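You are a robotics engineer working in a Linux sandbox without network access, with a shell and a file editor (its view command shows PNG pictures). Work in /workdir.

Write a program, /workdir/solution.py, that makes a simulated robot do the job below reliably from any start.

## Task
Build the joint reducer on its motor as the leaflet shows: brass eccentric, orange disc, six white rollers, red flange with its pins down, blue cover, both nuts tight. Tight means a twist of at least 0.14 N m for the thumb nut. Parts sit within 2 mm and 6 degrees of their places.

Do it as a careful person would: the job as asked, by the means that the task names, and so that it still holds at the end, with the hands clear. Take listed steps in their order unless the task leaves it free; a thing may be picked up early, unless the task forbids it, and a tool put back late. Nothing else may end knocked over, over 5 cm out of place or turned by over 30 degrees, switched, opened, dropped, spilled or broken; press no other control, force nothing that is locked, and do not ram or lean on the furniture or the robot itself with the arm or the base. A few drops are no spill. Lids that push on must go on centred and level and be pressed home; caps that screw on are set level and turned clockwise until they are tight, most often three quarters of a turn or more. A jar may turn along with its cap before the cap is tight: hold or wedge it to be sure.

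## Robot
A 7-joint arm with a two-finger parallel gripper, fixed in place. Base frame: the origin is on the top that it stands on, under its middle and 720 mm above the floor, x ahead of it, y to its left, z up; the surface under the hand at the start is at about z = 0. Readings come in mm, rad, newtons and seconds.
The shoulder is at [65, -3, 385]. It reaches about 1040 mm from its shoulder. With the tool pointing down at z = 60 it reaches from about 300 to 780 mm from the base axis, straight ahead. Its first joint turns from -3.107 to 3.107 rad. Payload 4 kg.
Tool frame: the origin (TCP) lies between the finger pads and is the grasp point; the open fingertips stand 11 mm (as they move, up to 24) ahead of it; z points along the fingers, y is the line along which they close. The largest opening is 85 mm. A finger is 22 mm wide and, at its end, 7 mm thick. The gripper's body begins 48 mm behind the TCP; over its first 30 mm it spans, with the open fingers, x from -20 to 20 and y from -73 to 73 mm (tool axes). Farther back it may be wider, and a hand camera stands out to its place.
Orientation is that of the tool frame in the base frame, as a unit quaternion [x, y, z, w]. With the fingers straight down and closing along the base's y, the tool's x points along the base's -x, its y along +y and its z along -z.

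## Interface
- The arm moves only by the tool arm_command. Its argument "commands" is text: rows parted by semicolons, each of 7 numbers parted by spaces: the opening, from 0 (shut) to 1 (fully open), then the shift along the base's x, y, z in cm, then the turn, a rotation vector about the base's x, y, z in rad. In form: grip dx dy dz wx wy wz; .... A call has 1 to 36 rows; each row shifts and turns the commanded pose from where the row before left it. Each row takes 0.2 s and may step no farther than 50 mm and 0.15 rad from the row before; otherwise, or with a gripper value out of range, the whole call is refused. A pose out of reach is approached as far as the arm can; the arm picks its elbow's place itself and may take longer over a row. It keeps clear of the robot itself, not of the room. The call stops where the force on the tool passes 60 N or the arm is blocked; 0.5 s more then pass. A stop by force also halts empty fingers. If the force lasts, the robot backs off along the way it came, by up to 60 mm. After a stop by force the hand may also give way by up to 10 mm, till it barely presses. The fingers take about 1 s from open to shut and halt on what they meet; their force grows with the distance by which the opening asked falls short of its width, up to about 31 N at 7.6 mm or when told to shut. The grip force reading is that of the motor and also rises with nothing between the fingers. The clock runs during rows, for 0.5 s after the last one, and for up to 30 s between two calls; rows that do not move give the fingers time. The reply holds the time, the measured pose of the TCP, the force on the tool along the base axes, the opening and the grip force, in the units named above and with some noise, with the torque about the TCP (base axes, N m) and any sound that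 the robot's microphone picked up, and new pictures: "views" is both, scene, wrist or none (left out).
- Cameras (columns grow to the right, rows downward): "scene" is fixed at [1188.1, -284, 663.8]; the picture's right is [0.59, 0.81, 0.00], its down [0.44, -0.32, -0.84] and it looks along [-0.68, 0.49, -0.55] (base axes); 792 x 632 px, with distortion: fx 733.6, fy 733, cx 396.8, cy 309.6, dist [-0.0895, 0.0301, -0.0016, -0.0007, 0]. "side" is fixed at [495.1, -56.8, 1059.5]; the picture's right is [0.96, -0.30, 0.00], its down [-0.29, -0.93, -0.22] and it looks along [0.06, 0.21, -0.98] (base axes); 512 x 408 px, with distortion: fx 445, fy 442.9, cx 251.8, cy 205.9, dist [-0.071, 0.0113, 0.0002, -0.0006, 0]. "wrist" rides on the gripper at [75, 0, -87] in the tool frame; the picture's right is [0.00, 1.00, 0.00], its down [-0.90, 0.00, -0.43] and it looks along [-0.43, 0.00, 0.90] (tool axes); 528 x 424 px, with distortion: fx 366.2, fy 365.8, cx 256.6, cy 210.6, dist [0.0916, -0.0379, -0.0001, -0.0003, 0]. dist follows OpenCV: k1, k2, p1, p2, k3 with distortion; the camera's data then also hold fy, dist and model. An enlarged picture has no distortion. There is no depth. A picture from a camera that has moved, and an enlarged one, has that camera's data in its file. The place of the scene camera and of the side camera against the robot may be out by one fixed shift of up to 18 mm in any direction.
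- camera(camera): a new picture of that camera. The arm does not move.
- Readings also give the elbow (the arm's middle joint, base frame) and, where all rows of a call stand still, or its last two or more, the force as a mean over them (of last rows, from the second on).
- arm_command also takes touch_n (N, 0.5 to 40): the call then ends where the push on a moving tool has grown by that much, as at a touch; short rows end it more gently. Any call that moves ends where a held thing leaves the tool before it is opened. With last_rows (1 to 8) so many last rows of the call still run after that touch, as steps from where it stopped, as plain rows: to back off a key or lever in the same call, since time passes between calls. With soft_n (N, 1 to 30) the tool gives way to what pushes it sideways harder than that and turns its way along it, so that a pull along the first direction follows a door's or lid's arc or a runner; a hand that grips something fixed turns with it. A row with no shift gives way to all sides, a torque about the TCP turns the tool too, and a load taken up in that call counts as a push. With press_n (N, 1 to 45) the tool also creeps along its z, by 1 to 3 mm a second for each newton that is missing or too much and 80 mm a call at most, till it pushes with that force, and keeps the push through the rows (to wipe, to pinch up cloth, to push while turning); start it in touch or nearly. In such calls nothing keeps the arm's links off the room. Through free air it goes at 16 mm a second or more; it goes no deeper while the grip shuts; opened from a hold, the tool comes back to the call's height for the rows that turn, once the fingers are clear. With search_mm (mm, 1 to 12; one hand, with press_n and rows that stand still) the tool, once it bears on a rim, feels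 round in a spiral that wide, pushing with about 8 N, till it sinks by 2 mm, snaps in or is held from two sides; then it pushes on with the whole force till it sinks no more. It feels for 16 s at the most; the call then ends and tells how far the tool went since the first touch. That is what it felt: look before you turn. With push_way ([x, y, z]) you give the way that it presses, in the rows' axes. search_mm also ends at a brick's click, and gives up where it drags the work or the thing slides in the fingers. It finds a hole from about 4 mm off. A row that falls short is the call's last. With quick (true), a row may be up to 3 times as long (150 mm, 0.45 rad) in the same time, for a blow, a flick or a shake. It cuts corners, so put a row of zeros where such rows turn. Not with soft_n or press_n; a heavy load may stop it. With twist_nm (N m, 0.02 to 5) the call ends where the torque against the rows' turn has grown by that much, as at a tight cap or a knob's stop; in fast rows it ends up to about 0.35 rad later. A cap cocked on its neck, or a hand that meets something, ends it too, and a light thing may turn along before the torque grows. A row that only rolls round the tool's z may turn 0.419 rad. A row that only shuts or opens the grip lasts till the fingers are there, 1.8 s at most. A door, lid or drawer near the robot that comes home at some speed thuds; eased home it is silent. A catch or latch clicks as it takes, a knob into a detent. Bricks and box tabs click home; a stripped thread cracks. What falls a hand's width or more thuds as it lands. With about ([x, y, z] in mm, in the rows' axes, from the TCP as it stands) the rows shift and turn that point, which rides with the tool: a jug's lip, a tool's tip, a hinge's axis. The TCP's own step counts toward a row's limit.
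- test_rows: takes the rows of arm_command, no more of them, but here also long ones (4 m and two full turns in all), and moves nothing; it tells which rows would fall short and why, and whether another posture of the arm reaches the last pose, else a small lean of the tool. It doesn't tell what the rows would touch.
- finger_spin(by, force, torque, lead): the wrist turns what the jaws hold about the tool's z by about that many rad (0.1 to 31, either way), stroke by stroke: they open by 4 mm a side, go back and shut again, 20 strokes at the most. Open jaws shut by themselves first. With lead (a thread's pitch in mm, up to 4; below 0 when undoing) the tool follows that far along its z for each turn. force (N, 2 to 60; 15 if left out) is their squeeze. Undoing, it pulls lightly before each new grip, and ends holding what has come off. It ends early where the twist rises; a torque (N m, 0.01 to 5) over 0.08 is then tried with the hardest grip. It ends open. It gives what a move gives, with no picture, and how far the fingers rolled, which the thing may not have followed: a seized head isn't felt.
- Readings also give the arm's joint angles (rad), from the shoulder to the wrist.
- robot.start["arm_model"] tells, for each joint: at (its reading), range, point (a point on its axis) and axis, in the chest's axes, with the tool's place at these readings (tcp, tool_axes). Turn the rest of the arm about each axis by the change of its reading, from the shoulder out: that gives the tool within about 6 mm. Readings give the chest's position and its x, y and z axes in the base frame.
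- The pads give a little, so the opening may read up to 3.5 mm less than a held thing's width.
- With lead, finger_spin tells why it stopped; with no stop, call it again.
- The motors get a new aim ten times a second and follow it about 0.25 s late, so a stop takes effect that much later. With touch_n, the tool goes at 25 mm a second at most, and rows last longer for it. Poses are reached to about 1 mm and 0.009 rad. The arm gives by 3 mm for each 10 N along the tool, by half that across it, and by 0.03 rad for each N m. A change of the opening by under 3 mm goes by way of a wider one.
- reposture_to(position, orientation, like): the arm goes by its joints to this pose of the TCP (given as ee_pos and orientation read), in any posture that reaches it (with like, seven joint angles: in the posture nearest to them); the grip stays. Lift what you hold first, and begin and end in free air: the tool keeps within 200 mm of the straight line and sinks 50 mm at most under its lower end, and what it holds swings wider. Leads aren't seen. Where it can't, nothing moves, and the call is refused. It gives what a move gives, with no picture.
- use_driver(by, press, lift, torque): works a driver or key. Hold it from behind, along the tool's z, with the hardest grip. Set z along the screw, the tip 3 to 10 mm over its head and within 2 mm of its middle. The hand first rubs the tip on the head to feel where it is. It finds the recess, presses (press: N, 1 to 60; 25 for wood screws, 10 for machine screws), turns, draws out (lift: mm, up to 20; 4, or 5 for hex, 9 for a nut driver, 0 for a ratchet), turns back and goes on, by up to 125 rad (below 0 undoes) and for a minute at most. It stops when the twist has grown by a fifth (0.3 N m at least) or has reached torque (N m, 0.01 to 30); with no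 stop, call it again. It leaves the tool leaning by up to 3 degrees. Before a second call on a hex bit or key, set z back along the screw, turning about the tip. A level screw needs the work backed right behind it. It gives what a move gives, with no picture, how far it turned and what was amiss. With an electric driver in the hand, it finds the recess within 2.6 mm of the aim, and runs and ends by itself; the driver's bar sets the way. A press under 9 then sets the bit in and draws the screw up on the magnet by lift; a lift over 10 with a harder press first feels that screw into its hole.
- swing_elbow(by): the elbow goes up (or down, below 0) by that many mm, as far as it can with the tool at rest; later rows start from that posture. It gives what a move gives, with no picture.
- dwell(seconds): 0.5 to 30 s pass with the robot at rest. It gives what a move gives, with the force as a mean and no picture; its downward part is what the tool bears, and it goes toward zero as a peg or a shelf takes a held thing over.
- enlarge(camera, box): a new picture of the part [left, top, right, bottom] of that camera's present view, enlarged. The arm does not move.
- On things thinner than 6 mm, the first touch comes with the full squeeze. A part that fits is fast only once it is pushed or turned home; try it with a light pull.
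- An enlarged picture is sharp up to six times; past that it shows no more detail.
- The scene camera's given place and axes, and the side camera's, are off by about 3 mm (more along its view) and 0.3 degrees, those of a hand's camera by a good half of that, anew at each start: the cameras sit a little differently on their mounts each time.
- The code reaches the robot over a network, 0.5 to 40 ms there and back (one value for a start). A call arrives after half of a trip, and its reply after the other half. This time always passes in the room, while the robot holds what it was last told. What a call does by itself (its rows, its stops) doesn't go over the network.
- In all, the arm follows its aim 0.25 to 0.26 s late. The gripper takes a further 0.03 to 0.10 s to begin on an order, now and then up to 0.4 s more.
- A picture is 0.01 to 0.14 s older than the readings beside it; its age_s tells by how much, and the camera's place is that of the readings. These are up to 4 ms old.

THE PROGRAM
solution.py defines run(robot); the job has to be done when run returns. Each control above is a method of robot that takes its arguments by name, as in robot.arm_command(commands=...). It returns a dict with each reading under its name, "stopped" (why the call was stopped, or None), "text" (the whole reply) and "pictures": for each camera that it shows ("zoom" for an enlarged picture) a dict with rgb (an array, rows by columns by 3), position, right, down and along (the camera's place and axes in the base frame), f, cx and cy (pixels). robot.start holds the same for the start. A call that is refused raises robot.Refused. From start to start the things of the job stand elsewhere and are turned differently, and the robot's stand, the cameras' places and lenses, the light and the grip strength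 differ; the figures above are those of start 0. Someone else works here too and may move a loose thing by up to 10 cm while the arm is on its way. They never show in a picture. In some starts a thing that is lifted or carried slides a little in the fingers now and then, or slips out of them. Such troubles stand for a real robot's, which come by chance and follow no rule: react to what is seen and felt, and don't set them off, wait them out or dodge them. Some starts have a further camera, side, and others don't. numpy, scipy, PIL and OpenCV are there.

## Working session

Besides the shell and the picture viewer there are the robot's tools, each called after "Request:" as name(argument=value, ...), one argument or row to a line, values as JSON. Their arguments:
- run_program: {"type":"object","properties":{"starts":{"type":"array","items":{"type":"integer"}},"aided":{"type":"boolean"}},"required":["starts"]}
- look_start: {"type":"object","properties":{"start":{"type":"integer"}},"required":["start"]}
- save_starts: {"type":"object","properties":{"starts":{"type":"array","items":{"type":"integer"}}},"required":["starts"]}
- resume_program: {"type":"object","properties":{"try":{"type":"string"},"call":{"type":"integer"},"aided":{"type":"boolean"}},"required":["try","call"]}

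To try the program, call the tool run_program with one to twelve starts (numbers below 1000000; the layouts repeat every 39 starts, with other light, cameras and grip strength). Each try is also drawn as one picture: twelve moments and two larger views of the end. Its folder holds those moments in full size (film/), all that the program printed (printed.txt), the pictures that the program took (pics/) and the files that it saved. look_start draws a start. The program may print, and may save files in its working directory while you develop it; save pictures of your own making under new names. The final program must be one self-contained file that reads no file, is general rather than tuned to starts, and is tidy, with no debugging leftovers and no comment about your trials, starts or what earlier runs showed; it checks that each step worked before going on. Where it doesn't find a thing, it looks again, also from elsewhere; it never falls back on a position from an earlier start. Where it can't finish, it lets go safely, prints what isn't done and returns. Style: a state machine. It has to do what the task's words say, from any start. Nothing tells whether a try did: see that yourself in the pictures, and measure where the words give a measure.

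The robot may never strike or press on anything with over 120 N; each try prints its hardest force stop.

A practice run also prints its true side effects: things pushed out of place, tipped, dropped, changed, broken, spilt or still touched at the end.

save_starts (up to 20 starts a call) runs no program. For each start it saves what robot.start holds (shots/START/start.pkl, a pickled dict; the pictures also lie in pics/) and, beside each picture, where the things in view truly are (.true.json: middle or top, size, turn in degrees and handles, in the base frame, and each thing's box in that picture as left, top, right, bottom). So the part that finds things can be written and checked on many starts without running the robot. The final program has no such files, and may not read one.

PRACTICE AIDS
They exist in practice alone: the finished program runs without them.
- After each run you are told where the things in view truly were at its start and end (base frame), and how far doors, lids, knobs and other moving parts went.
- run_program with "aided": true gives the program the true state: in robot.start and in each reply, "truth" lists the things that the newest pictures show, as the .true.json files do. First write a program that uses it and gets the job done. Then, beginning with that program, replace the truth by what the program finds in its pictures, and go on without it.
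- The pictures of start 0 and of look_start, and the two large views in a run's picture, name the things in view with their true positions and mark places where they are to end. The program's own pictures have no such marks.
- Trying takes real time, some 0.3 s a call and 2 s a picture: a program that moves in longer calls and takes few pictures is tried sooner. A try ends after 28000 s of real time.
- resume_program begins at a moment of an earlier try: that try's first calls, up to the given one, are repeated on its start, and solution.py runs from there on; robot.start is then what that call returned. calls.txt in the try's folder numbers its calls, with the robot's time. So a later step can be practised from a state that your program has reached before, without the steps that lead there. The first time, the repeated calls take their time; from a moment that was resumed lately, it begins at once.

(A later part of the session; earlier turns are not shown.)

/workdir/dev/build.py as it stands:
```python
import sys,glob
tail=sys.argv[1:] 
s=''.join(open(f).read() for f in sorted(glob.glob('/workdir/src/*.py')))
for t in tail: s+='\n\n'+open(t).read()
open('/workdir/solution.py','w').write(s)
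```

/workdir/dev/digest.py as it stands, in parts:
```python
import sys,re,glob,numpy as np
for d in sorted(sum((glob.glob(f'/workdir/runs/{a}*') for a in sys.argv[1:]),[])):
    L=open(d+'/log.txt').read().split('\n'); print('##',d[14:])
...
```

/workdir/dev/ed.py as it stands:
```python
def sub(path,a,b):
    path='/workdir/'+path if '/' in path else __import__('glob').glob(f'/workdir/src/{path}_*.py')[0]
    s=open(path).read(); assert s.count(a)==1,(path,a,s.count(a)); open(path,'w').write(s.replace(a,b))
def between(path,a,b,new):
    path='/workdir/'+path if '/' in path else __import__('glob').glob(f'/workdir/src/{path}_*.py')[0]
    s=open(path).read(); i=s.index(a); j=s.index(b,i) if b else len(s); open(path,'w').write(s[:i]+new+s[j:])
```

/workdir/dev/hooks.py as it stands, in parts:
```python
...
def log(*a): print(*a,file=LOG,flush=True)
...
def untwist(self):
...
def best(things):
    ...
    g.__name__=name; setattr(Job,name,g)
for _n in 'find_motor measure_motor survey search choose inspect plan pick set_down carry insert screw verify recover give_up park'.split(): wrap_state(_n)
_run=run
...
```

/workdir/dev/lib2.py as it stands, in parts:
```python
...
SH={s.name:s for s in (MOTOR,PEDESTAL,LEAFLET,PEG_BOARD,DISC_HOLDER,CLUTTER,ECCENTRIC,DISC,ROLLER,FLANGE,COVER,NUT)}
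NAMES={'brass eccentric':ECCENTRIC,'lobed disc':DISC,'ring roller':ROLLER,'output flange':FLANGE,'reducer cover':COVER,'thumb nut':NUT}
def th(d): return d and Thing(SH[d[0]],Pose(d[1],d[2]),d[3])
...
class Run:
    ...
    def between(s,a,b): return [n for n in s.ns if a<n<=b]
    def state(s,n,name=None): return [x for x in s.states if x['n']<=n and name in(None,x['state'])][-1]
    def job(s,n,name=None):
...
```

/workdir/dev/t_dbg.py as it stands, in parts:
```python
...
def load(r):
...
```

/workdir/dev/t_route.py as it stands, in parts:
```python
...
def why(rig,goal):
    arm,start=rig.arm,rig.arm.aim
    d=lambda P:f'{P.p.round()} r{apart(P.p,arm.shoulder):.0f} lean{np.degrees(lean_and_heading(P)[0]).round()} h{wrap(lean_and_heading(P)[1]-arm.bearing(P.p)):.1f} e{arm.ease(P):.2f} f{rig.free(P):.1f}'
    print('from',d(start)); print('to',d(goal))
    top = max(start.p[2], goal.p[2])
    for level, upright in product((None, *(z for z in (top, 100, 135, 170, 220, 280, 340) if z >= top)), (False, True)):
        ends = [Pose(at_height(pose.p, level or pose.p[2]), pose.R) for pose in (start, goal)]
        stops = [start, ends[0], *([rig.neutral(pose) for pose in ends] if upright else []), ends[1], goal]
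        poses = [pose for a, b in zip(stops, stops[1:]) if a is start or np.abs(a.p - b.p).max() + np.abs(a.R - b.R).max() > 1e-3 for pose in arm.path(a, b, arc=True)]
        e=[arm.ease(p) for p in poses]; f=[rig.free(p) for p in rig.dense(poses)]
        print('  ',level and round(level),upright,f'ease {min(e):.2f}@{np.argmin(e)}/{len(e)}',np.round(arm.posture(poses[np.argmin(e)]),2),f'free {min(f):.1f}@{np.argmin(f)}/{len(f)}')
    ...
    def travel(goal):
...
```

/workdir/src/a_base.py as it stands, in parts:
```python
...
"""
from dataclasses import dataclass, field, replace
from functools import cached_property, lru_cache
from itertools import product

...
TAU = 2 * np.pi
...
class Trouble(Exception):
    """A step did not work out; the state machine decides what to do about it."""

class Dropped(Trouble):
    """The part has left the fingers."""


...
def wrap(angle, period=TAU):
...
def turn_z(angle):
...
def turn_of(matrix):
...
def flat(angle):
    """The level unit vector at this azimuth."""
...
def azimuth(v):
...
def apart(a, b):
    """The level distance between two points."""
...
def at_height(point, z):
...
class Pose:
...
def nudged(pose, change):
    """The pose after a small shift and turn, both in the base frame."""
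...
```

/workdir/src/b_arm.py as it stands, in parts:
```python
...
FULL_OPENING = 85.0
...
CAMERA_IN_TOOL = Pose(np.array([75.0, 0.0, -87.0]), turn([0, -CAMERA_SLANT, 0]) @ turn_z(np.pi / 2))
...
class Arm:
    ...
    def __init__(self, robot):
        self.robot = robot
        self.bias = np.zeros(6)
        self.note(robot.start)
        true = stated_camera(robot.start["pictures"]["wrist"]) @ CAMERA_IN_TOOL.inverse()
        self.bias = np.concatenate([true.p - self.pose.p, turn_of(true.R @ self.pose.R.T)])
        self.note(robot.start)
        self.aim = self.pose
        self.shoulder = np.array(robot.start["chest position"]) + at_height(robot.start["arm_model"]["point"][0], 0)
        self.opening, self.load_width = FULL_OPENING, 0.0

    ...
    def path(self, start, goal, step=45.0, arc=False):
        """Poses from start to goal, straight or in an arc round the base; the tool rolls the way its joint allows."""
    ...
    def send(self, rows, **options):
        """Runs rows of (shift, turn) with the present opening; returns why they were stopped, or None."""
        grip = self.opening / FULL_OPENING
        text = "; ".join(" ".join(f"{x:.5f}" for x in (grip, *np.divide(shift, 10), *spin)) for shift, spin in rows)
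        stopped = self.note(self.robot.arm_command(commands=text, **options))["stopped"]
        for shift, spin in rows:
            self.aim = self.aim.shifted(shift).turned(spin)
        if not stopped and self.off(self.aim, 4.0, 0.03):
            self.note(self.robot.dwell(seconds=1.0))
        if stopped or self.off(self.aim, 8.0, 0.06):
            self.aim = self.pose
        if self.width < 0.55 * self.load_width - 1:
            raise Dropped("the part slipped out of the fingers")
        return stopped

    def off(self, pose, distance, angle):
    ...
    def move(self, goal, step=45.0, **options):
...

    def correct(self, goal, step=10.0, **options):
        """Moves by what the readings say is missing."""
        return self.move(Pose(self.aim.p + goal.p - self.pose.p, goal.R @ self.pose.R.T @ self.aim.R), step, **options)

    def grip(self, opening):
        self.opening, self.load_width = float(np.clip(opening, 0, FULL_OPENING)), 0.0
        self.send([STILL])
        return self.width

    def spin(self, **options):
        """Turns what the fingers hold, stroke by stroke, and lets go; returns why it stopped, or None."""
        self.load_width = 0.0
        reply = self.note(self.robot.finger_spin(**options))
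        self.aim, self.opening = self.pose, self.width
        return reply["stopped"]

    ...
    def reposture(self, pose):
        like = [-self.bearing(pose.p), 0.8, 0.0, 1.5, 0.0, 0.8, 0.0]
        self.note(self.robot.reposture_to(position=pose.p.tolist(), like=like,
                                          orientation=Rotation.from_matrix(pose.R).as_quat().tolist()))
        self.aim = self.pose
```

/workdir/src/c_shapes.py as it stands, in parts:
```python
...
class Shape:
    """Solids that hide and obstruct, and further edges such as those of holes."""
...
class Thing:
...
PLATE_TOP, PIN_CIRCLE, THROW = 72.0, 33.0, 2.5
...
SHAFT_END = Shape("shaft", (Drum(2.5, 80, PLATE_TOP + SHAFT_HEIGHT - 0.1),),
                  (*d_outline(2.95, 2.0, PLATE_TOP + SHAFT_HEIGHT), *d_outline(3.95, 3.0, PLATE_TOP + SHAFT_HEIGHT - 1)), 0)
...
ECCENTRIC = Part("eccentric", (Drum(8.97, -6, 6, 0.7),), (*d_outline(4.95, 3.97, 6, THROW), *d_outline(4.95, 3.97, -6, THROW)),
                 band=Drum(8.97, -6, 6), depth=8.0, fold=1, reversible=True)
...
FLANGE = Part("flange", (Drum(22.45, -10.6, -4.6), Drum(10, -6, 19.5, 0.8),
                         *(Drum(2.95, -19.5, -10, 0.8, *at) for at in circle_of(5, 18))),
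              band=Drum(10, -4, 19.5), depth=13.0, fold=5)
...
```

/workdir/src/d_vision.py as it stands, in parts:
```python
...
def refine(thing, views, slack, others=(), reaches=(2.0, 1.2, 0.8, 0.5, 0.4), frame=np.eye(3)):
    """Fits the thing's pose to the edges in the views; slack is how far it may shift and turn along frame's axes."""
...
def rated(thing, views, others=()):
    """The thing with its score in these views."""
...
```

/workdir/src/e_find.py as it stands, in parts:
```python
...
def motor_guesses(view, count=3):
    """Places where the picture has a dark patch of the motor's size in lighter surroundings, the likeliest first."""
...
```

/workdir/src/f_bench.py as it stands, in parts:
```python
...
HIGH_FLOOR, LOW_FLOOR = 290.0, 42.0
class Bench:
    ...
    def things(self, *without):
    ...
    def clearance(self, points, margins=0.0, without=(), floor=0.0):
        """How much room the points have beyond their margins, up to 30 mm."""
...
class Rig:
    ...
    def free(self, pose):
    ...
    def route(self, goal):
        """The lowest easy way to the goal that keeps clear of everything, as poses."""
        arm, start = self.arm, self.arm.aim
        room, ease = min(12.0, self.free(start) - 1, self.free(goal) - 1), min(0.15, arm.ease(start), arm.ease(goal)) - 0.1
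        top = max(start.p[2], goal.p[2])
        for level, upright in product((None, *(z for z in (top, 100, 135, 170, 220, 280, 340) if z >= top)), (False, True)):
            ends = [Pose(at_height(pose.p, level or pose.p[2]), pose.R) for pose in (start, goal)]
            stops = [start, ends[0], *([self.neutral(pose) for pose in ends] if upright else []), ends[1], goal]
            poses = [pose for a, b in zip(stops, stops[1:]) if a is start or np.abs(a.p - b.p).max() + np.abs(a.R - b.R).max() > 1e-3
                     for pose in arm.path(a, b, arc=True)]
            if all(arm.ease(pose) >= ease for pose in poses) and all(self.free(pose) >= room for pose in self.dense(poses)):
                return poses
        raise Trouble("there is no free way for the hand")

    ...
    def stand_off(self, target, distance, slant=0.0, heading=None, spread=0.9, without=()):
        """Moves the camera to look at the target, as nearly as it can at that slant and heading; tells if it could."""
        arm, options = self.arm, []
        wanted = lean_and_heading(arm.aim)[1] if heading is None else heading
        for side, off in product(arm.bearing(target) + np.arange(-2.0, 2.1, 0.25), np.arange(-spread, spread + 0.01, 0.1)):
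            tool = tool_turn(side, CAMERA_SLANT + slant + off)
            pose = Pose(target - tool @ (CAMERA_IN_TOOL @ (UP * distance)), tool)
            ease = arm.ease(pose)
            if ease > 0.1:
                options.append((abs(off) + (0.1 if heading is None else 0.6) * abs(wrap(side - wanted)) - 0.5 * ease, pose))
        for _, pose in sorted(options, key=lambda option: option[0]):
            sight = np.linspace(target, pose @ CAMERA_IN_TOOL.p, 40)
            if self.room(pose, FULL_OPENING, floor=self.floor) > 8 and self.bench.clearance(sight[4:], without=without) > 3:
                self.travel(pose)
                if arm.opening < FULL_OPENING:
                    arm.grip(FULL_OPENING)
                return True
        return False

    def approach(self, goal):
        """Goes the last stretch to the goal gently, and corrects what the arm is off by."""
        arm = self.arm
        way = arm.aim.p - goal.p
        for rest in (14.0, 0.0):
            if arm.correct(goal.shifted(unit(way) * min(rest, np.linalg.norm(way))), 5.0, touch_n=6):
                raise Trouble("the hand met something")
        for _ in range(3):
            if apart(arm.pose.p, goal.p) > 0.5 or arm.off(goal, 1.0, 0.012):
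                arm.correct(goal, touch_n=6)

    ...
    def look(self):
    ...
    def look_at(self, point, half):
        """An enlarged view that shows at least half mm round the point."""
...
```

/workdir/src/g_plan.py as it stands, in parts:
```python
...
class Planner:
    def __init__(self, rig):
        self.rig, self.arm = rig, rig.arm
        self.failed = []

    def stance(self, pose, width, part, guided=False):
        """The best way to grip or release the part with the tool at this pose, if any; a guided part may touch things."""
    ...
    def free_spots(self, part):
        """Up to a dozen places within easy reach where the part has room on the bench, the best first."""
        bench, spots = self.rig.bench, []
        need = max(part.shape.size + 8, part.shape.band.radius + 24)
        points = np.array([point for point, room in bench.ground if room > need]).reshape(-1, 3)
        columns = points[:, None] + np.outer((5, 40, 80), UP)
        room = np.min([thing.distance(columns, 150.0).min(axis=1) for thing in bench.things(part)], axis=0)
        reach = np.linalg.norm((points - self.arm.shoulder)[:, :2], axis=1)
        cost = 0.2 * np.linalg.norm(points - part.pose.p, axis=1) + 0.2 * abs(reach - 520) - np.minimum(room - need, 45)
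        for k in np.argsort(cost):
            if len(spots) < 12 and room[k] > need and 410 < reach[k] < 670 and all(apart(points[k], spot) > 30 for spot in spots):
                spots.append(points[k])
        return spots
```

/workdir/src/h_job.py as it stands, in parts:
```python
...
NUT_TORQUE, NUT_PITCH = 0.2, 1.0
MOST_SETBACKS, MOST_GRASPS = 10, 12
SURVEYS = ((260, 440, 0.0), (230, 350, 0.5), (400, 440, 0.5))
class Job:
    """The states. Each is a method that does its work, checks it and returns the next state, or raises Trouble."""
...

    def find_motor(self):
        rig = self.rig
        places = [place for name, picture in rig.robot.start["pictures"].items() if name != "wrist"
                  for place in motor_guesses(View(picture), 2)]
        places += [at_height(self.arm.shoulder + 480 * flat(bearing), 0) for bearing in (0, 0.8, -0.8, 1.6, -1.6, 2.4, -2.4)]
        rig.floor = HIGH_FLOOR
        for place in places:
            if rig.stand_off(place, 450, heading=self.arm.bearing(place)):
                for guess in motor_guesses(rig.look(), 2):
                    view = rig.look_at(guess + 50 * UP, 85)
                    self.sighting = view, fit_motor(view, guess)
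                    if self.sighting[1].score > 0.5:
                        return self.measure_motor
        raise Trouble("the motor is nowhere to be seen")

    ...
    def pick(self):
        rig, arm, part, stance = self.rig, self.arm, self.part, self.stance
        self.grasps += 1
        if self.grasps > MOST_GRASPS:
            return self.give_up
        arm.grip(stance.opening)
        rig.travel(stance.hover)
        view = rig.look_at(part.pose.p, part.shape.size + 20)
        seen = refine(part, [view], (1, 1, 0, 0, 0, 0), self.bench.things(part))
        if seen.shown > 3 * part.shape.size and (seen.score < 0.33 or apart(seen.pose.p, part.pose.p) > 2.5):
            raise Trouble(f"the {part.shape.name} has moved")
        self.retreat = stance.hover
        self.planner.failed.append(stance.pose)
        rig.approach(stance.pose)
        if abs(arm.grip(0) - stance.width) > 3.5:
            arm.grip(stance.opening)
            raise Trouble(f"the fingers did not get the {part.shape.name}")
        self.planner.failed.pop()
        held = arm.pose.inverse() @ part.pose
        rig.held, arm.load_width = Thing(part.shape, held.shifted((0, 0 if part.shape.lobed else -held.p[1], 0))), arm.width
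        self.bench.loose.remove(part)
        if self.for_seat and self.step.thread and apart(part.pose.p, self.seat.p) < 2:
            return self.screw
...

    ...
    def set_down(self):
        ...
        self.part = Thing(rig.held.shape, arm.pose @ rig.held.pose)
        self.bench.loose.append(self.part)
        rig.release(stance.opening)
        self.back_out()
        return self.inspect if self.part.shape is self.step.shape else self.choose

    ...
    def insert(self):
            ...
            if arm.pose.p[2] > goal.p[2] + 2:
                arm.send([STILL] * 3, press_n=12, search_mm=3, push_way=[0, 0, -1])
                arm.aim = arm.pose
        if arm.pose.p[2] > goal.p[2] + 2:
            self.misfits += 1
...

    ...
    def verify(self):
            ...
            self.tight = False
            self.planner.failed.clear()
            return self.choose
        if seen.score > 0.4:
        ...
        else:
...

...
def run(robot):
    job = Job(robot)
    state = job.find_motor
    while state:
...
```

View /workdir/my/a.png

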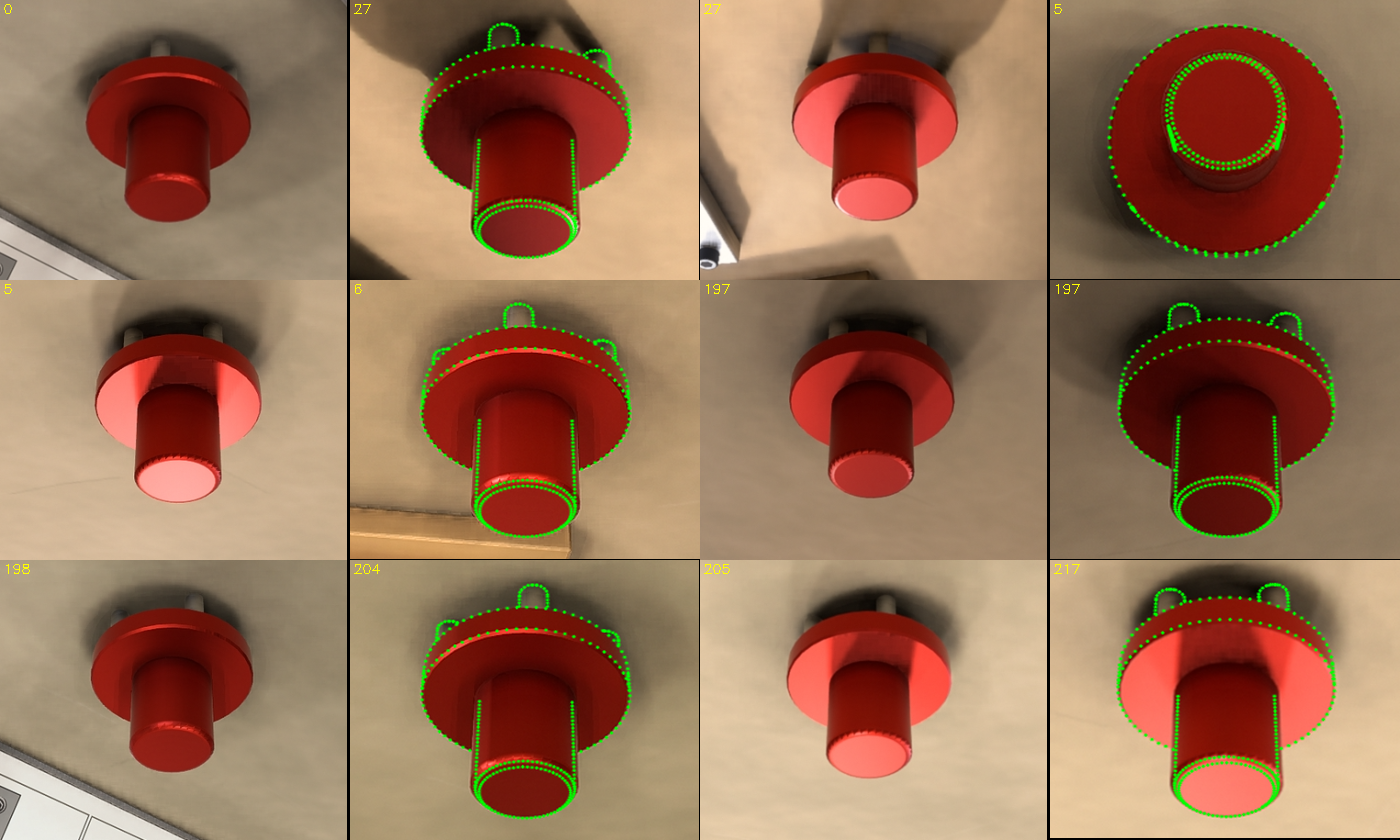

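```bash
cd /workdir/dev && export OMP_NUM_THREADS=1 OPENBLAS_NUM_THREADS=1; cat > t_fl.py <<'EOF'
from lib2 import *
PINS=Shape('pins',FLANGE.solids[::-1],outlined=5)
for run in sorted(os.path.basename(f) for f in glob.glob('/workdir/runs/01[68]_*')):
    if not os.path.exists(f'/workdir/runs/{run}/views.pkl'): continue
    R=Run(run)
    for a,b in zip(R.states,R.states[1:]):
        if a['state']=='inspect' and a['part'][0]=='flange' and b['state']=='plan':
            ns=R.between(a['n'],b['n'])[:-1]; vs=[R[n] for n in ns]; part=th(b['part']); job=R.job(b['n'],'plan'); others=job.bench.things(job.part)
            tr=[t for v in vs for t in v.truth if t['name']=='output flange'][0]; true=np.radians(tr['yaw']+36)
            yaws=np.radians(np.arange(-36,36,2)); 
            p=refine(part,vs[:1],(1,1,0,0,0,0),others).pose.p
            ts=[rated(Thing(PINS,Pose(p,turn_z(true+y))),vs[:1],others) for y in yaws]; sc=np.array([t.score for t in ts])
            sm=ndimage.gaussian_filter1d(sc,1.0,mode='wrap'); k=np.argmax(sm); f=refine(ts[k],vs[:1],(.2,.2,.2,0,0,.1),others,reaches=(.8,.5,.4))
            rival=sm[abs(wrap(yaws-yaws[k],TAU/5))>.2].max()
            print(run[4:],'best',np.degrees(yaws[k]).round(),'ref',np.degrees(wrap(f.pose.yaw-true,TAU/5)).round(1),f'{sm[k]:.2f} {rival:.2f} {f.score:.2f} shown{f.shown:.0f}',np.round(sc*100).astype(int)[::2].tolist())
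EOF
python3 t_fl.py
```

```text
start0 best 2.0 ref 1.4 0.19 0.14 0.23 shown43 [4, 3, 2, 5, 9, 14, 13, 11, 10, 20, 17, 12, 12, 10, 11, 6, 7, 8]
start27 best 2.0 ref 1.0 0.20 0.17 0.22 shown38 [14, 12, 3, 3, 8, 17, 15, 10, 4, 24, 17, 12, 12, 15, 18, 8, 0, 1]
start27 best 4.0 ref 3.5 0.16 0.16 0.18 shown43 [12, 8, 2, 1, 0, 13, 13, 17, 14, 14, 18, 13, 16, 16, 1, 5, 2, 5]
start5 best -36.0 ref -36.0 0.00 0.00 0.00 shown0 [0, 0, 0, 0, 0, 0, 0, 0, 0, 0, 0, 0, 0, 0, 0, 0, 0, 0]
start5 best 0.0 ref -1.0 0.31 0.15 0.33 shown39 [6, 8, 7, 5, 8, 9, 11, 19, 20, 38, 18, 14, 19, 12, 7, 7, 8, 6]
start6 best 0.0 ref 0.3 0.26 0.18 0.27 shown44 [1, 7, -2, 1, 8, 12, 19, 16, 18, 28, 17, 25, 14, 12, -3, -3, 3, 2]
start197 best 0.0 ref -1.1 0.22 0.20 0.19 shown38 [7, 8, 8, 9, 12, 8, 14, 14, 17, 25, 16, 16, 17, 21, 10, 9, 5, 10]
start197 best 2.0 ref 0.6 0.25 0.12 0.25 shown38 [8, 4, 6, 5, 9, 8, 4, 7, 16, 26, 26, 21, 11, 13, 9, 7, 7, 12]
start198 best -4.0 ref -3.5 0.27 0.15 0.31 shown36 [8, 6, 11, 10, 6, 9, 5, 18, 31, 27, 3, 10, 13, 4, 4, 8, 14, 14]
start204 best -2.0 ref -1.1 0.24 0.20 0.27 shown44 [11, 17, 14, 7, 6, 7, 15, 21, 19, 26, 11, 11, 18, 22, 7, 5, 8, 11]
start205 best 0.0 ref 0.4 0.25 0.17 0.29 shown38 [3, 6, 4, 8, 18, 13, 12, 15, 17, 30, 21, 16, 17, 15, 7, 12, 10, 9]
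start217 best 2.0 ref 1.6 0.24 0.14 0.28 shown39 [2, 4, 5, 1, 3, 4, 2, 8, 16, 28, 20, 16, 8, 7, 11, 15, 12, 6]
start220 best 10.0 ref 9.4 0.20 0.17 0.21 shown39 [9, 7, 9, 9, 9, 7, 6, 14, 20, 10, 16, 21, 19, 6, 5, 7, 12, 12]
start220 best -8.0 ref -8.3 0.26 0.13 0.31 shown38 [5, 1, 2, 1, 0, 6, 13, 27, 18, 28, 13, 2, 15, 12, 8, 5, 6, 3]
start221 best 0.0 ref 0.5 0.24 0.15 0.22 shown41 [2, 8, 16, 14, 11, 6, 5, 18, 20, 28, 15, 11, 9, 6, 10, 9, 9, 5]
start231 best 0.0 ref 0.2 0.35 0.18 0.42 shown38 [19, 13, 13, 11, 6, 7, 10, 16, 25, 42, 13, 5, 13, 16, 5, 9, 10, 16]
```

```bash
cd /workdir/dev && export OMP_NUM_THREADS=1 OPENBLAS_NUM_THREADS=1; cat > t_yaw.py <<'EOF'
from lib2 import *
for run in sorted(os.path.basename(f) for a in sys.argv[1:] for f in glob.glob(f'/workdir/runs/{a}*')):
    if not os.path.exists(f'/workdir/runs/{run}/views.pkl'): continue
    R=Run(run)
    if len(R.states[-1]['fix'])<2: continue
    m=th(R.states[-1]['fix'][1]); my=round(np.degrees(m.pose.yaw)/15)*15+180; out=[]
    for name,k0,per in (('brass eccentric',0,360),('lobed disc',1,72),('output flange',8,72)):
        last=None; o=[]
        for r in R.recs:
            st=R.state(r['n']-1)
            if st['done']<k0 or (st['done']==k0 and st['state'] not in('carry','insert','verify')): continue
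            for t in r['truth']:
                if t['name']==name:
                    k=(t['yaw']-my+per/2)%per-per/2
                    if last is None or abs(k-last)>.9: o.append(f"{st['done']}{st['state'][:1]}:{k:.0f}"); last=k
        out.append(name.split()[1][:3]+' '+' '.join(o))
    L=open(f'/workdir/runs/{run}/log.txt').read().split('\n')
    ins=[(m.pose.R.T@np.array(l[l.index('s [')+3:-1].split(),float)).round(1).tolist()+['S']*('search_mm' in L[i-1]) for i,l in enumerate(L) if '[1] insert' in l and '!!!' not in l]
    print(run[4:],' | '.join(out),ins)
EOF
python3 t_yaw.py 016 018
```

```text
start0 ecc 0c:0 0v:1 8v:-10 | dis 1c:0 8v:12 | fla 8c:21 8v:17 [[-0.3, 0.1, 0.1]]
start27 ecc 0c:-1 1v:0 8v:4 | dis 1c:0 8v:9 | fla 8c:15 8v:13 9v:12 [[0.2, 0.5, -0.2]]
start5 ecc 0c:0 0v:1 8v:2 9v:1 | dis 1c:0 8v:9 | fla 8c:13 9v:12 [[0.2, 0.3, 0.3]]
start6 ecc 0c:0 0v:1 1v:3 8v:5 | dis 1c:0 8v:10 | fla 8c:18 8v:15 [[-0.5, 0.2, 0.5]]
start197 ecc 0c:0 1v:10 8v:7 | dis 1c:0 1v:1 6v:0 8v:-7 | fla 8c:-8 [[0.7, -0.8, -1.0, 'S']]
start198 ecc 0c:1 1v:-2 | dis 1c:0 8v:3 | fla 8c:7 [[0.2, 0.5, 0.0]]
start202 ecc 0c:1 0v:0 1v:12 | dis 1c:0 | fla  [[1.4, 0.0, -0.2, 'S']]
start204 ecc 0c:0 0v:1 1v:5 8v:7 | dis 1c:0 6v:-1 8v:10 | fla 8c:18 8v:13 [[0.3, 0.0, 0.5]]
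start205 ecc 0c:0 8v:2 | dis 1c:0 8v:6 | fla 8c:7 8v:8 [[0.1, -0.2, 0.6]]
start217 ecc 0c:2 6v:3 8v:5 | dis 1c:0 1v:1 2v:0 8v:10 | fla 8c:15 8v:14 9v:13 [[-0.1, 0.6, -2.3]]
start219 ecc 0c:-1 1v:5 | dis 1c:0 6v:-1 | fla  [[0.0, -0.7, 0.1]]
start220 ecc 0c:1 1v:5 8s:6 | dis 1c:0 8c:1 8v:4 | fla 8c:35 8c:9 9v:8 [[-0.1, -0.7, 0.8]]
start221 ecc 0c:1 1v:6 8v:18 | dis 1c:0 8v:-12 | fla 8c:-21 8v:-17 9v:-16 [[0.5, -0.6, 0.3]]
start231 ecc 0c:1 8v:2 | dis 1c:0 8v:-10 | fla 8c:-16 8v:-14 [[-0.1, 0.6, 0.9]]
```

```bash
cd /workdir/dev && export OMP_NUM_THREADS=1 OPENBLAS_NUM_THREADS=1; cat > t_ins.py <<'EOF'
from lib2 import *
np.set_printoptions(precision=1)
for run in sys.argv[1:]:
    R=Run(run); T={t[0]:t for t in pickle.load(open(f'/workdir/runs/{run}/trace.pkl','rb'))}; L=open(f'/workdir/runs/{run}/log.txt').read().split('\n')
    for l in [l for l in L if ' insert ' in l and '!!!' not in l][:6]:
        a,b=map(int,l.split()[0].split('-')); end=np.array(l[l.index('s [')+3:-1].split(),float); goal=np.array(T[b][1])-end
        B=turn_z(azimuth(goal-R.shoulder))
        cmd=lambda c:np.sum([np.array(r.split(),float)[1:4] for r in c.split(';')],0)*10 if c else np.zeros(3)
        print(l.split()[1],' '.join(f"{(B.T@cmd(T[n][5]))[:2]}>{B.T@(np.array(T[n][1])-goal)}".replace('[ ','[').replace('  ',' ') for n in range(a+1,b+1) if n in T))
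EOF
python3 t_ins.py 018_start221 018_start197 018_start217
```

```text
[0] [2.1 -0.6]>[-0.3 -1.1 33.3] [0.2 1.1]>[1.  1. 19.4] [-1. -1.]>[-1.4 -0.5 21.3] [1.3 0.5]>[0.8 -0.3 20.3] [-0.8 0.3]>[1. -0.1 21.9] [-1.  0.1]>[0.2 0.5 16.9] [0. 0.]>[-0.6 0.4 -0.2] [0. 0.]>[-0.6 0.3 -0.3]
[1] [0.6 0.7]>[-0.1 -1.3 26.4] [0.1 1.3]>[1.  1.3 14.5] [-1. -1.3]>[0.6 -0.4 13.9] [-0.6 0.4]>[-0.7 -0.3 14. ] [0.7 0.3]>[-0.6 0.1 13.8] [0.6 -0.1]>[-0.  0.6 0.3] [0. 0.]>[-0.1 0.8 0.3]
[2] [0.9 2. ]>[0.1 1. 54.2] [-0.1 -1. ]>[0.4 -0.3 40.1] [-0.4 0.3]>[0.7 -0.3 38.9] [-0.7 0.3]>[-0.4 0. 39.9] [0.4 -0. ]>[-0.6 1. -0.6] [0. 0.]>[-1.5 0.6 -1.3]
[3] [0.8 0.8]>[0.6 0.1 42.9] [-0.6 -0.1]>[-2.2 0.5 29.1] [2.2 -0.5]>[0.4 -0.5 30.5] [-0.4 0.5]>[0.4 -0.6 31.8] [-0.4 0.6]>[0.1 0.5 29.9] [-0.2 -0.5]>[0.7 0.4 24.9] [0. 0.]>[0.4 0.4 -0.6] [0. 0.]>[0.4 0.4 -0.7]
[4] [1.6 0. ]>[-0.2 -0.2 44.2] [0.2 0.2]>[1.2 -0.1 29.7] [-1.2 0.1]>[-0.2 -0. 31.1] [0.2 -0. ]>[0.3 0.9 29.2] [-0.3 -0.9]>[0.1 -0.4 30.3] [-0.1 0.4]>[-0.1 -0.3 -0.3] [0. 0.]>[-1.  0.6 -2.5]
[5] [-0.4 -2.1]>[-0.8 -1.3 53.9] [0.8 1.3]>[-1.3 -0.7 40.4] [1.3 0.6]>[0.4 0.5 39.8] [-0.4 -0.5]>[-0.4 -0.2 38.3] [0.4 0.2]>[0.3 0.4 41.1] [-0.3 -0.4]>[-0.2 0.2 35.1] [0. 0.]>[-0.8 0.1 -0.2] [0. 0.]>[-0.8 -0. -0.4]
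[0] [-2.  1.9]>[-0.1 0.3 33.4] [0.1 -0.3]>[-1.1 0.1 20. ] [1.1 -0.1]>[0.5 0.2 21.2] [-0.5 -0.1]>[0.5 0.1 21. ] [-0.4 -0.1]>[-0. -0.2 0.4] [0. 0.]>[-0. -0.2 0.4] [0. 0.]>[-0.1 -0.3 0.3] [0. 0.]>[-0.1 -0.3 0.4]
[1] [2.1 3.1]>[2.8 2.1 28.5] [-2.8 -2.1]>[0.8 -0.6 14.3] [-0.9 0.6]>[0.3 0.4 14.5] [-0.4 -0.4]>[-0.8 -0.6 13.1] [0.7 0.6]>[-0.  0.1 14.5] [0. -0.1]>[0.4 0.3 10.9] [0. 0.]>[-0.3 1. -0.9] [0. 0.]>[-0.2 1. -1. ]
[2] [0. 0.4]>[0.1 1.3 53.5] [-0.1 -1.3]>[-0.4 0.3 39.5] [0.4 -0.3]>[0.4 -0.8 39.4] [-0.4 0.9]>[0.3 1. 39.3] [-0.3 -0.9]>[-0. -0.7 39.8] [0.1 0.7]>[0.3 0.2 -0.2] [0. 0.]>[-0.1 -0.3 -2.4]
[3] [-1.4 -1.8]>[0.5 -0.5 44.2] [-0.5 0.5]>[-1. -0.6 29.2] [1. 0.6]>[0.6 -0.5 30.8] [-0.6 0.6]>[-1.1 0.2 29.4] [1.1 -0.2]>[0.3 0.2 30.3] [-0.3 -0.2]>[0.2 0.2 0.2] [0. 0.]>[-0.  0.1 0.2]
[4] [-0.1 -0.9]>[0.5 -0.9 43.4] [-0.5 0.9]>[0.1 1.3 30. ] [-0.2 -1.2]>[-0.1 0. 30.4] [0.1 -0. ]>[-0.4 -1.1 29.4] [0.4 1.1]>[-0.4 0.8 30.5] [0.4 -0.7]>[0.2 -0.9 -0.1] [0. 0.]>[0.1 -0.9 -0.3]
[5] [-0.5 2. ]>[0.2 1. 54.2] [-0.2 -1. ]>[-1.3 -0.4 40.5] [1.4 0.4]>[0.4 -0. 39.7] [-0.4 -0. ]>[0.4 0. 34.8] [0. 0.]>[-0.9 0.7 -0.2] [0. 0.]>[-0.9 0.7 -0.2]
[0] [-0.7 -1.4]>[0. -0.2 34.6] [-0.  0.3]>[0.1 -0.3 20.2] [-0.1 0.3]>[0.2 0.3 0.5] [0. 0.]>[-0.4 0. -1.7]
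[1] [-0.6 1. ]>[0.1 -1.3 28.1] [-0.1 1.3]>[-0.4 0.4 13.4] [0.4 -0.5]>[-0.9 0.3 14.6] [0.9 -0.3]>[0.6 -0.4 14.5] [-0.6 0.4]>[0.1 0.5 13.6] [-0.1 -0.5]>[0.7 -0.9 0.5] [0. 0.]>[-0.1 -0.6 -2.3]
[2] [1.7 1. ]>[0.8 0.2 53.3] [-0.8 -0.3]>[-0.7 -0.2 39.6] [0.7 0.1]>[-0. -0.9 39.7] [0. 0.9]>[0.6 0.5 39.5] [-0.6 -0.6]>[-0.1 0.4 39.6] [0.1 -0.5]>[0.5 -0.4 -0.1] [0. 0.]>[0.2 -0.1 -2.1]
[3] [2. 3.1]>[0.8 0.8 44.2] [-0.7 -0.8]>[-0.  1.4 31.5] [0. -1.3]>[-0.3 -0.1 29.5] [0.4 0.1]>[0.6 0.2 0. ] [0. 0.]>[0.4 0.2 -0.3]
[4] [0.1 1.3]>[-0.8 0.8 43.1] [0.9 -0.7]>[-0.3 0.8 30.4] [0.3 -0.8]>[0.2 -0.2 30.8] [-0.1 0.2]>[0.9 0. 0.6] [0. 0.]>[0.8 0.1 0.5]
[5] [1.2 1.4]>[-0.9 0.2 53.5] [0.9 -0.2]>[0.7 0.7 39. ] [-0.7 -0.8]>[0.  0.4 39.2] [-0. -0.4]>[0.1 0.3 0.4] [0. 0.]>[-0.2 0.3 -1.8]
```

```bash
cd /workdir/dev && export OMP_NUM_THREADS=1 OPENBLAS_NUM_THREADS=1; cat > t_ecc.py <<'EOF'
from lib2 import *
o=[]
for run in sorted(os.path.basename(f) for f in glob.glob('/workdir/runs/01[68]_*')):
    if not os.path.exists(f'/workdir/runs/{run}/views.pkl'): continue
    R=Run(run)
    for a in R.states:
        if a['state']=='verify' and a['done'] in(1,):
            job=R.job(a['n'],'verify'); v=R[R.between(a['n'],a['n']+4)[0]]; m=job.motor; my=round(np.degrees(m.pose.yaw)/15)*15+180
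            tr=[(t['yaw']-my+180)%360-180 for t in v.truth if t['name']=='brass eccentric']
            e=job.bench.fitted[0]; others=job.bench.things(e)
            fits=[refine(Thing(ECCENTRIC,m.pose@Pose(np.zeros(3),turn_z(y))@Pose(np.array([-THROW,0,78]))),[v],(.7,.7,.5,0,0,.1),others,reaches=(1.2,.8,.5,.4,.3)) for y in (-.25,-.12,0,.12,.25)]
            sh=refine(Thing(SHAFT_END,m.pose),[v],(.7,.7,0,0,0,0),reaches=(.8,.5,.4,.3)); b=best(fits)
            print(run[4:],tr,[(round(np.degrees(wrap(f.pose.yaw-m.pose.yaw))),round(f.score*100)) for f in fits],'rel',np.degrees(-(m.pose.R.T@(b.pose.p-sh.pose.p))[1]/2.5).round(1),round(sh.score,2))
EOF
python3 t_ecc.py
```

```text
start0 [1.0] [(-15, 53), (0, 60), (1, 60), (2, 60), (2, 60)] rel -0.6 0.63
start27 [0.0] [(-1, 63), (-1, 63), (0, 63), (1, 63), (1, 63)] rel 1.8 0.64
start5 [1.0] [(-13, 51), (1, 57), (1, 57), (2, 57), (2, 57)] rel 1.2 0.57
start6 [3.0] [(2, 60), (2, 59), (3, 59), (4, 59), (4, 59)] rel -1.5 0.57
start197 [10.0] [(-6, 52), (-2, 53), (9, 59), (10, 60), (10, 60)] rel 11.1 0.56
start198 [-2.0] [(-3, 59), (-3, 60), (-2, 60), (-2, 60), (9, 56)] rel -5.4 0.56
start202 [12.0] [(-12, 47), (-7, 49), (11, 60), (11, 60), (12, 60)] rel 10.0 0.56
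start204 [5.0] [(-8, 52), (5, 58), (5, 58), (6, 58), (6, 58)] rel 3.0 0.55
start205 [0.0] [(-12, 53), (-1, 58), (0, 58), (0, 58), (1, 58)] rel 5.6 0.55
start217 [2.0] [(-3, 58), (1, 58), (2, 58), (4, 58), (5, 59)] rel 0.6 0.6
start219 [5.0] [(-11, 54), (3, 62), (4, 61), (4, 61), (5, 60)] rel 5.6 0.57
start220 [5.0] [(-11, 51), (4, 58), (4, 59), (5, 59), (5, 59)] rel 9.1 0.58
start221 [6.0] [(2, 59), (3, 59), (4, 60), (5, 59), (6, 59)] rel 8.1 0.53
start231 [1.0] [(-2, 58), (-1, 58), (0, 58), (1, 58), (3, 58)] rel -0.6 0.53
```

```bash
cd /workdir/dev && cat > e2.py <<'EOF'
from ed import *
# --- arm: averaged lag
sub('b','''        self.aim = self.pose
        self.shoulder''','''        self.aim, self.lags = self.pose, []
        self.shoulder''')
sub('b','''        if stopped or self.off(self.aim, 8.0, 0.06):
            self.aim = self.pose
''','''        if stopped or self.off(self.aim, 8.0, 0.06):
            self.aim, self.lags = self.pose, []
        else:
            far = np.linalg.norm(np.sum([shift for shift, _ in rows], axis=0)) > 70
            self.lags = [*([] if far else self.lags[-3:]), (*(self.aim.p - self.pose.p), *turn_of(self.aim.R @ self.pose.R.T))]
''')
between('b','    def correct(self','    def grip(self','''    def correct(self, goal, step=10.0, **options):
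        """Moves to the goal, allowing for how far the tool has lately stayed behind its aim."""
        return self.move(nudged(goal, np.mean(self.lags or [np.zeros(6)], axis=0)), step, **options)

''')
sub('b','''        self.aim, self.opening = self.pose, self.width
''','''        self.aim, self.lags, self.opening = self.pose, [], self.width
''')
sub('b','''as_quat().tolist()))
        self.aim = self.pose''','''as_quat().tolist()))
        self.aim, self.lags = self.pose, []''')
sub('h','''                arm.aim = arm.pose
''','''                arm.aim, arm.lags = arm.pose, []
''')
# --- routes
between('f','''        room, ease = min(12.0''','''            ends = [''','''        room, ease = min(13.0, self.free(start), self.free(goal)) - 1, min(0.15, arm.ease(start), arm.ease(goal)) - 0.1
        top = max(start.p[2], goal.p[2])
        levels = (None, *(z for z in (top, 100, 135, 170, 220, 280, 340) if z >= top))
        for (room, ease), level, upright in product(((room, ease), (min(room, 0.4 * room), ease - 0.2)), levels, (False, True)):
''')
sub('f','''        raise Trouble("there is no free way for the hand")''','''        raise NoWay("there is no free way for the hand")''')
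sub('a','''class Dropped(Trouble):''','''class NoWay(Trouble):
    """The hand cannot be brought to a pose."""


class Dropped(Trouble):''')
between('f','''        for _, pose in sorted(options, key=lambda option: option[0]):
            sight''','''    def approach(self''','''        poses = (pose for _, pose in sorted(options, key=lambda option: option[0]) if self.room(pose, FULL_OPENING, floor=self.floor) > 8
                 and self.bench.clearance(np.linspace(target, pose @ CAMERA_IN_TOOL.p, 40)[4:], without=without) > 3)
        for pose in islice(poses, 4):
            with suppress(NoWay):
                self.travel(pose)
                if arm.opening < FULL_OPENING:
                    arm.grip(FULL_OPENING)
                return True
        return False

''')
sub('a','''from dataclasses''','''from contextlib import suppress
from dataclasses''')
sub('a','import product','import islice, product')
# --- start and motor search
between('h','    def find_motor(self):','''                for guess in motor_guesses(rig.look(), 2):''','''    def start(self):
        self.rig.untwist()
        return self.find_motor

    def find_motor(self):
        """Looks down on the bench from above its near part, at one bearing after another."""
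        rig = self.rig
        rig.floor = HIGH_FLOOR
        for bearing in (0.0, 0.5, -0.5, 1.0, -1.0, 1.5, -1.5):
            if rig.stand_off(at_height(self.arm.shoulder + 480 * flat(bearing), 0), 450, heading=bearing):
''')
sub('h','state = job.find_motor','state = job.start')
sub('dev/hooks.py',"'find_motor measure","'start find_motor measure")
# --- pick, spots, budgets
sub('h','''        arm.grip(stance.opening)
        rig.travel(stance.hover)
''','''        self.planner.failed.append(stance.pose)
        arm.grip(stance.opening)
        rig.travel(stance.hover)
''')
sub('h','''        self.planner.failed.append(stance.pose)
        rig.approach''','''        rig.approach''')
sub('h','MOST_SETBACKS, MOST_GRASPS = 10, 12','MOST_SETBACKS, MOST_GRASPS = 18, 18')
sub('g','''        self.failed = []
''','''        self.failed, self.used_spots = [], []
''')
sub('g','''            if len(spots) < 12 and room[k] > need and 410 < reach[k] < 670 and all(apart(points[k], spot) > 30 for spot in spots):''',
'''            if (len(spots) < 16 and room[k] > need and 410 < reach[k] < 670
                    and all(apart(points[k], spot) > 50 for spot in spots + self.used_spots[-3:])):''')
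sub('g','Up to a dozen places within easy reach where','Some places, well apart and within easy reach, where')
sub('h','''        self.bench.loose.append(self.part)
        rig.release''','''        self.bench.loose.append(self.part)
        self.planner.used_spots.append(self.part.pose.p)
        rig.release''')
sub('h','''            self.planner.failed.clear()
''','''            self.planner = Planner(rig)
''')
EOF
python3 e2.py && cat > x_fl.py <<'EOF'
def choose(self):
    rig=self.rig; part=max((t for t in self.bench.loose if t.shape is FLANGE),key=lambda t:t.score); place=part.pose.p; out=[]
    for slant,spread,h in ((0,.9,None),(-.9,.2,None),(-1.15,.2,None),(-1.15,.2,1.2),(-1.15,.2,-1.2),(-1.3,.1,None)):
        if rig.stand_off(at_height(place,8) if slant else place,190,slant,heading=h and self.arm.bearing(place)+h,spread=spread,without=[part]):
            a=rig.look_at(place,54); b=rig.look_at(at_height(place,6),26); out.append((slant,h,a.n,b.n))
    log('FL',out)
    return None
Job.choose=choose
EOF
cd .. && python3 dev/build.py dev/hooks.py dev/x_fl.py
```

```text
(no output)
```

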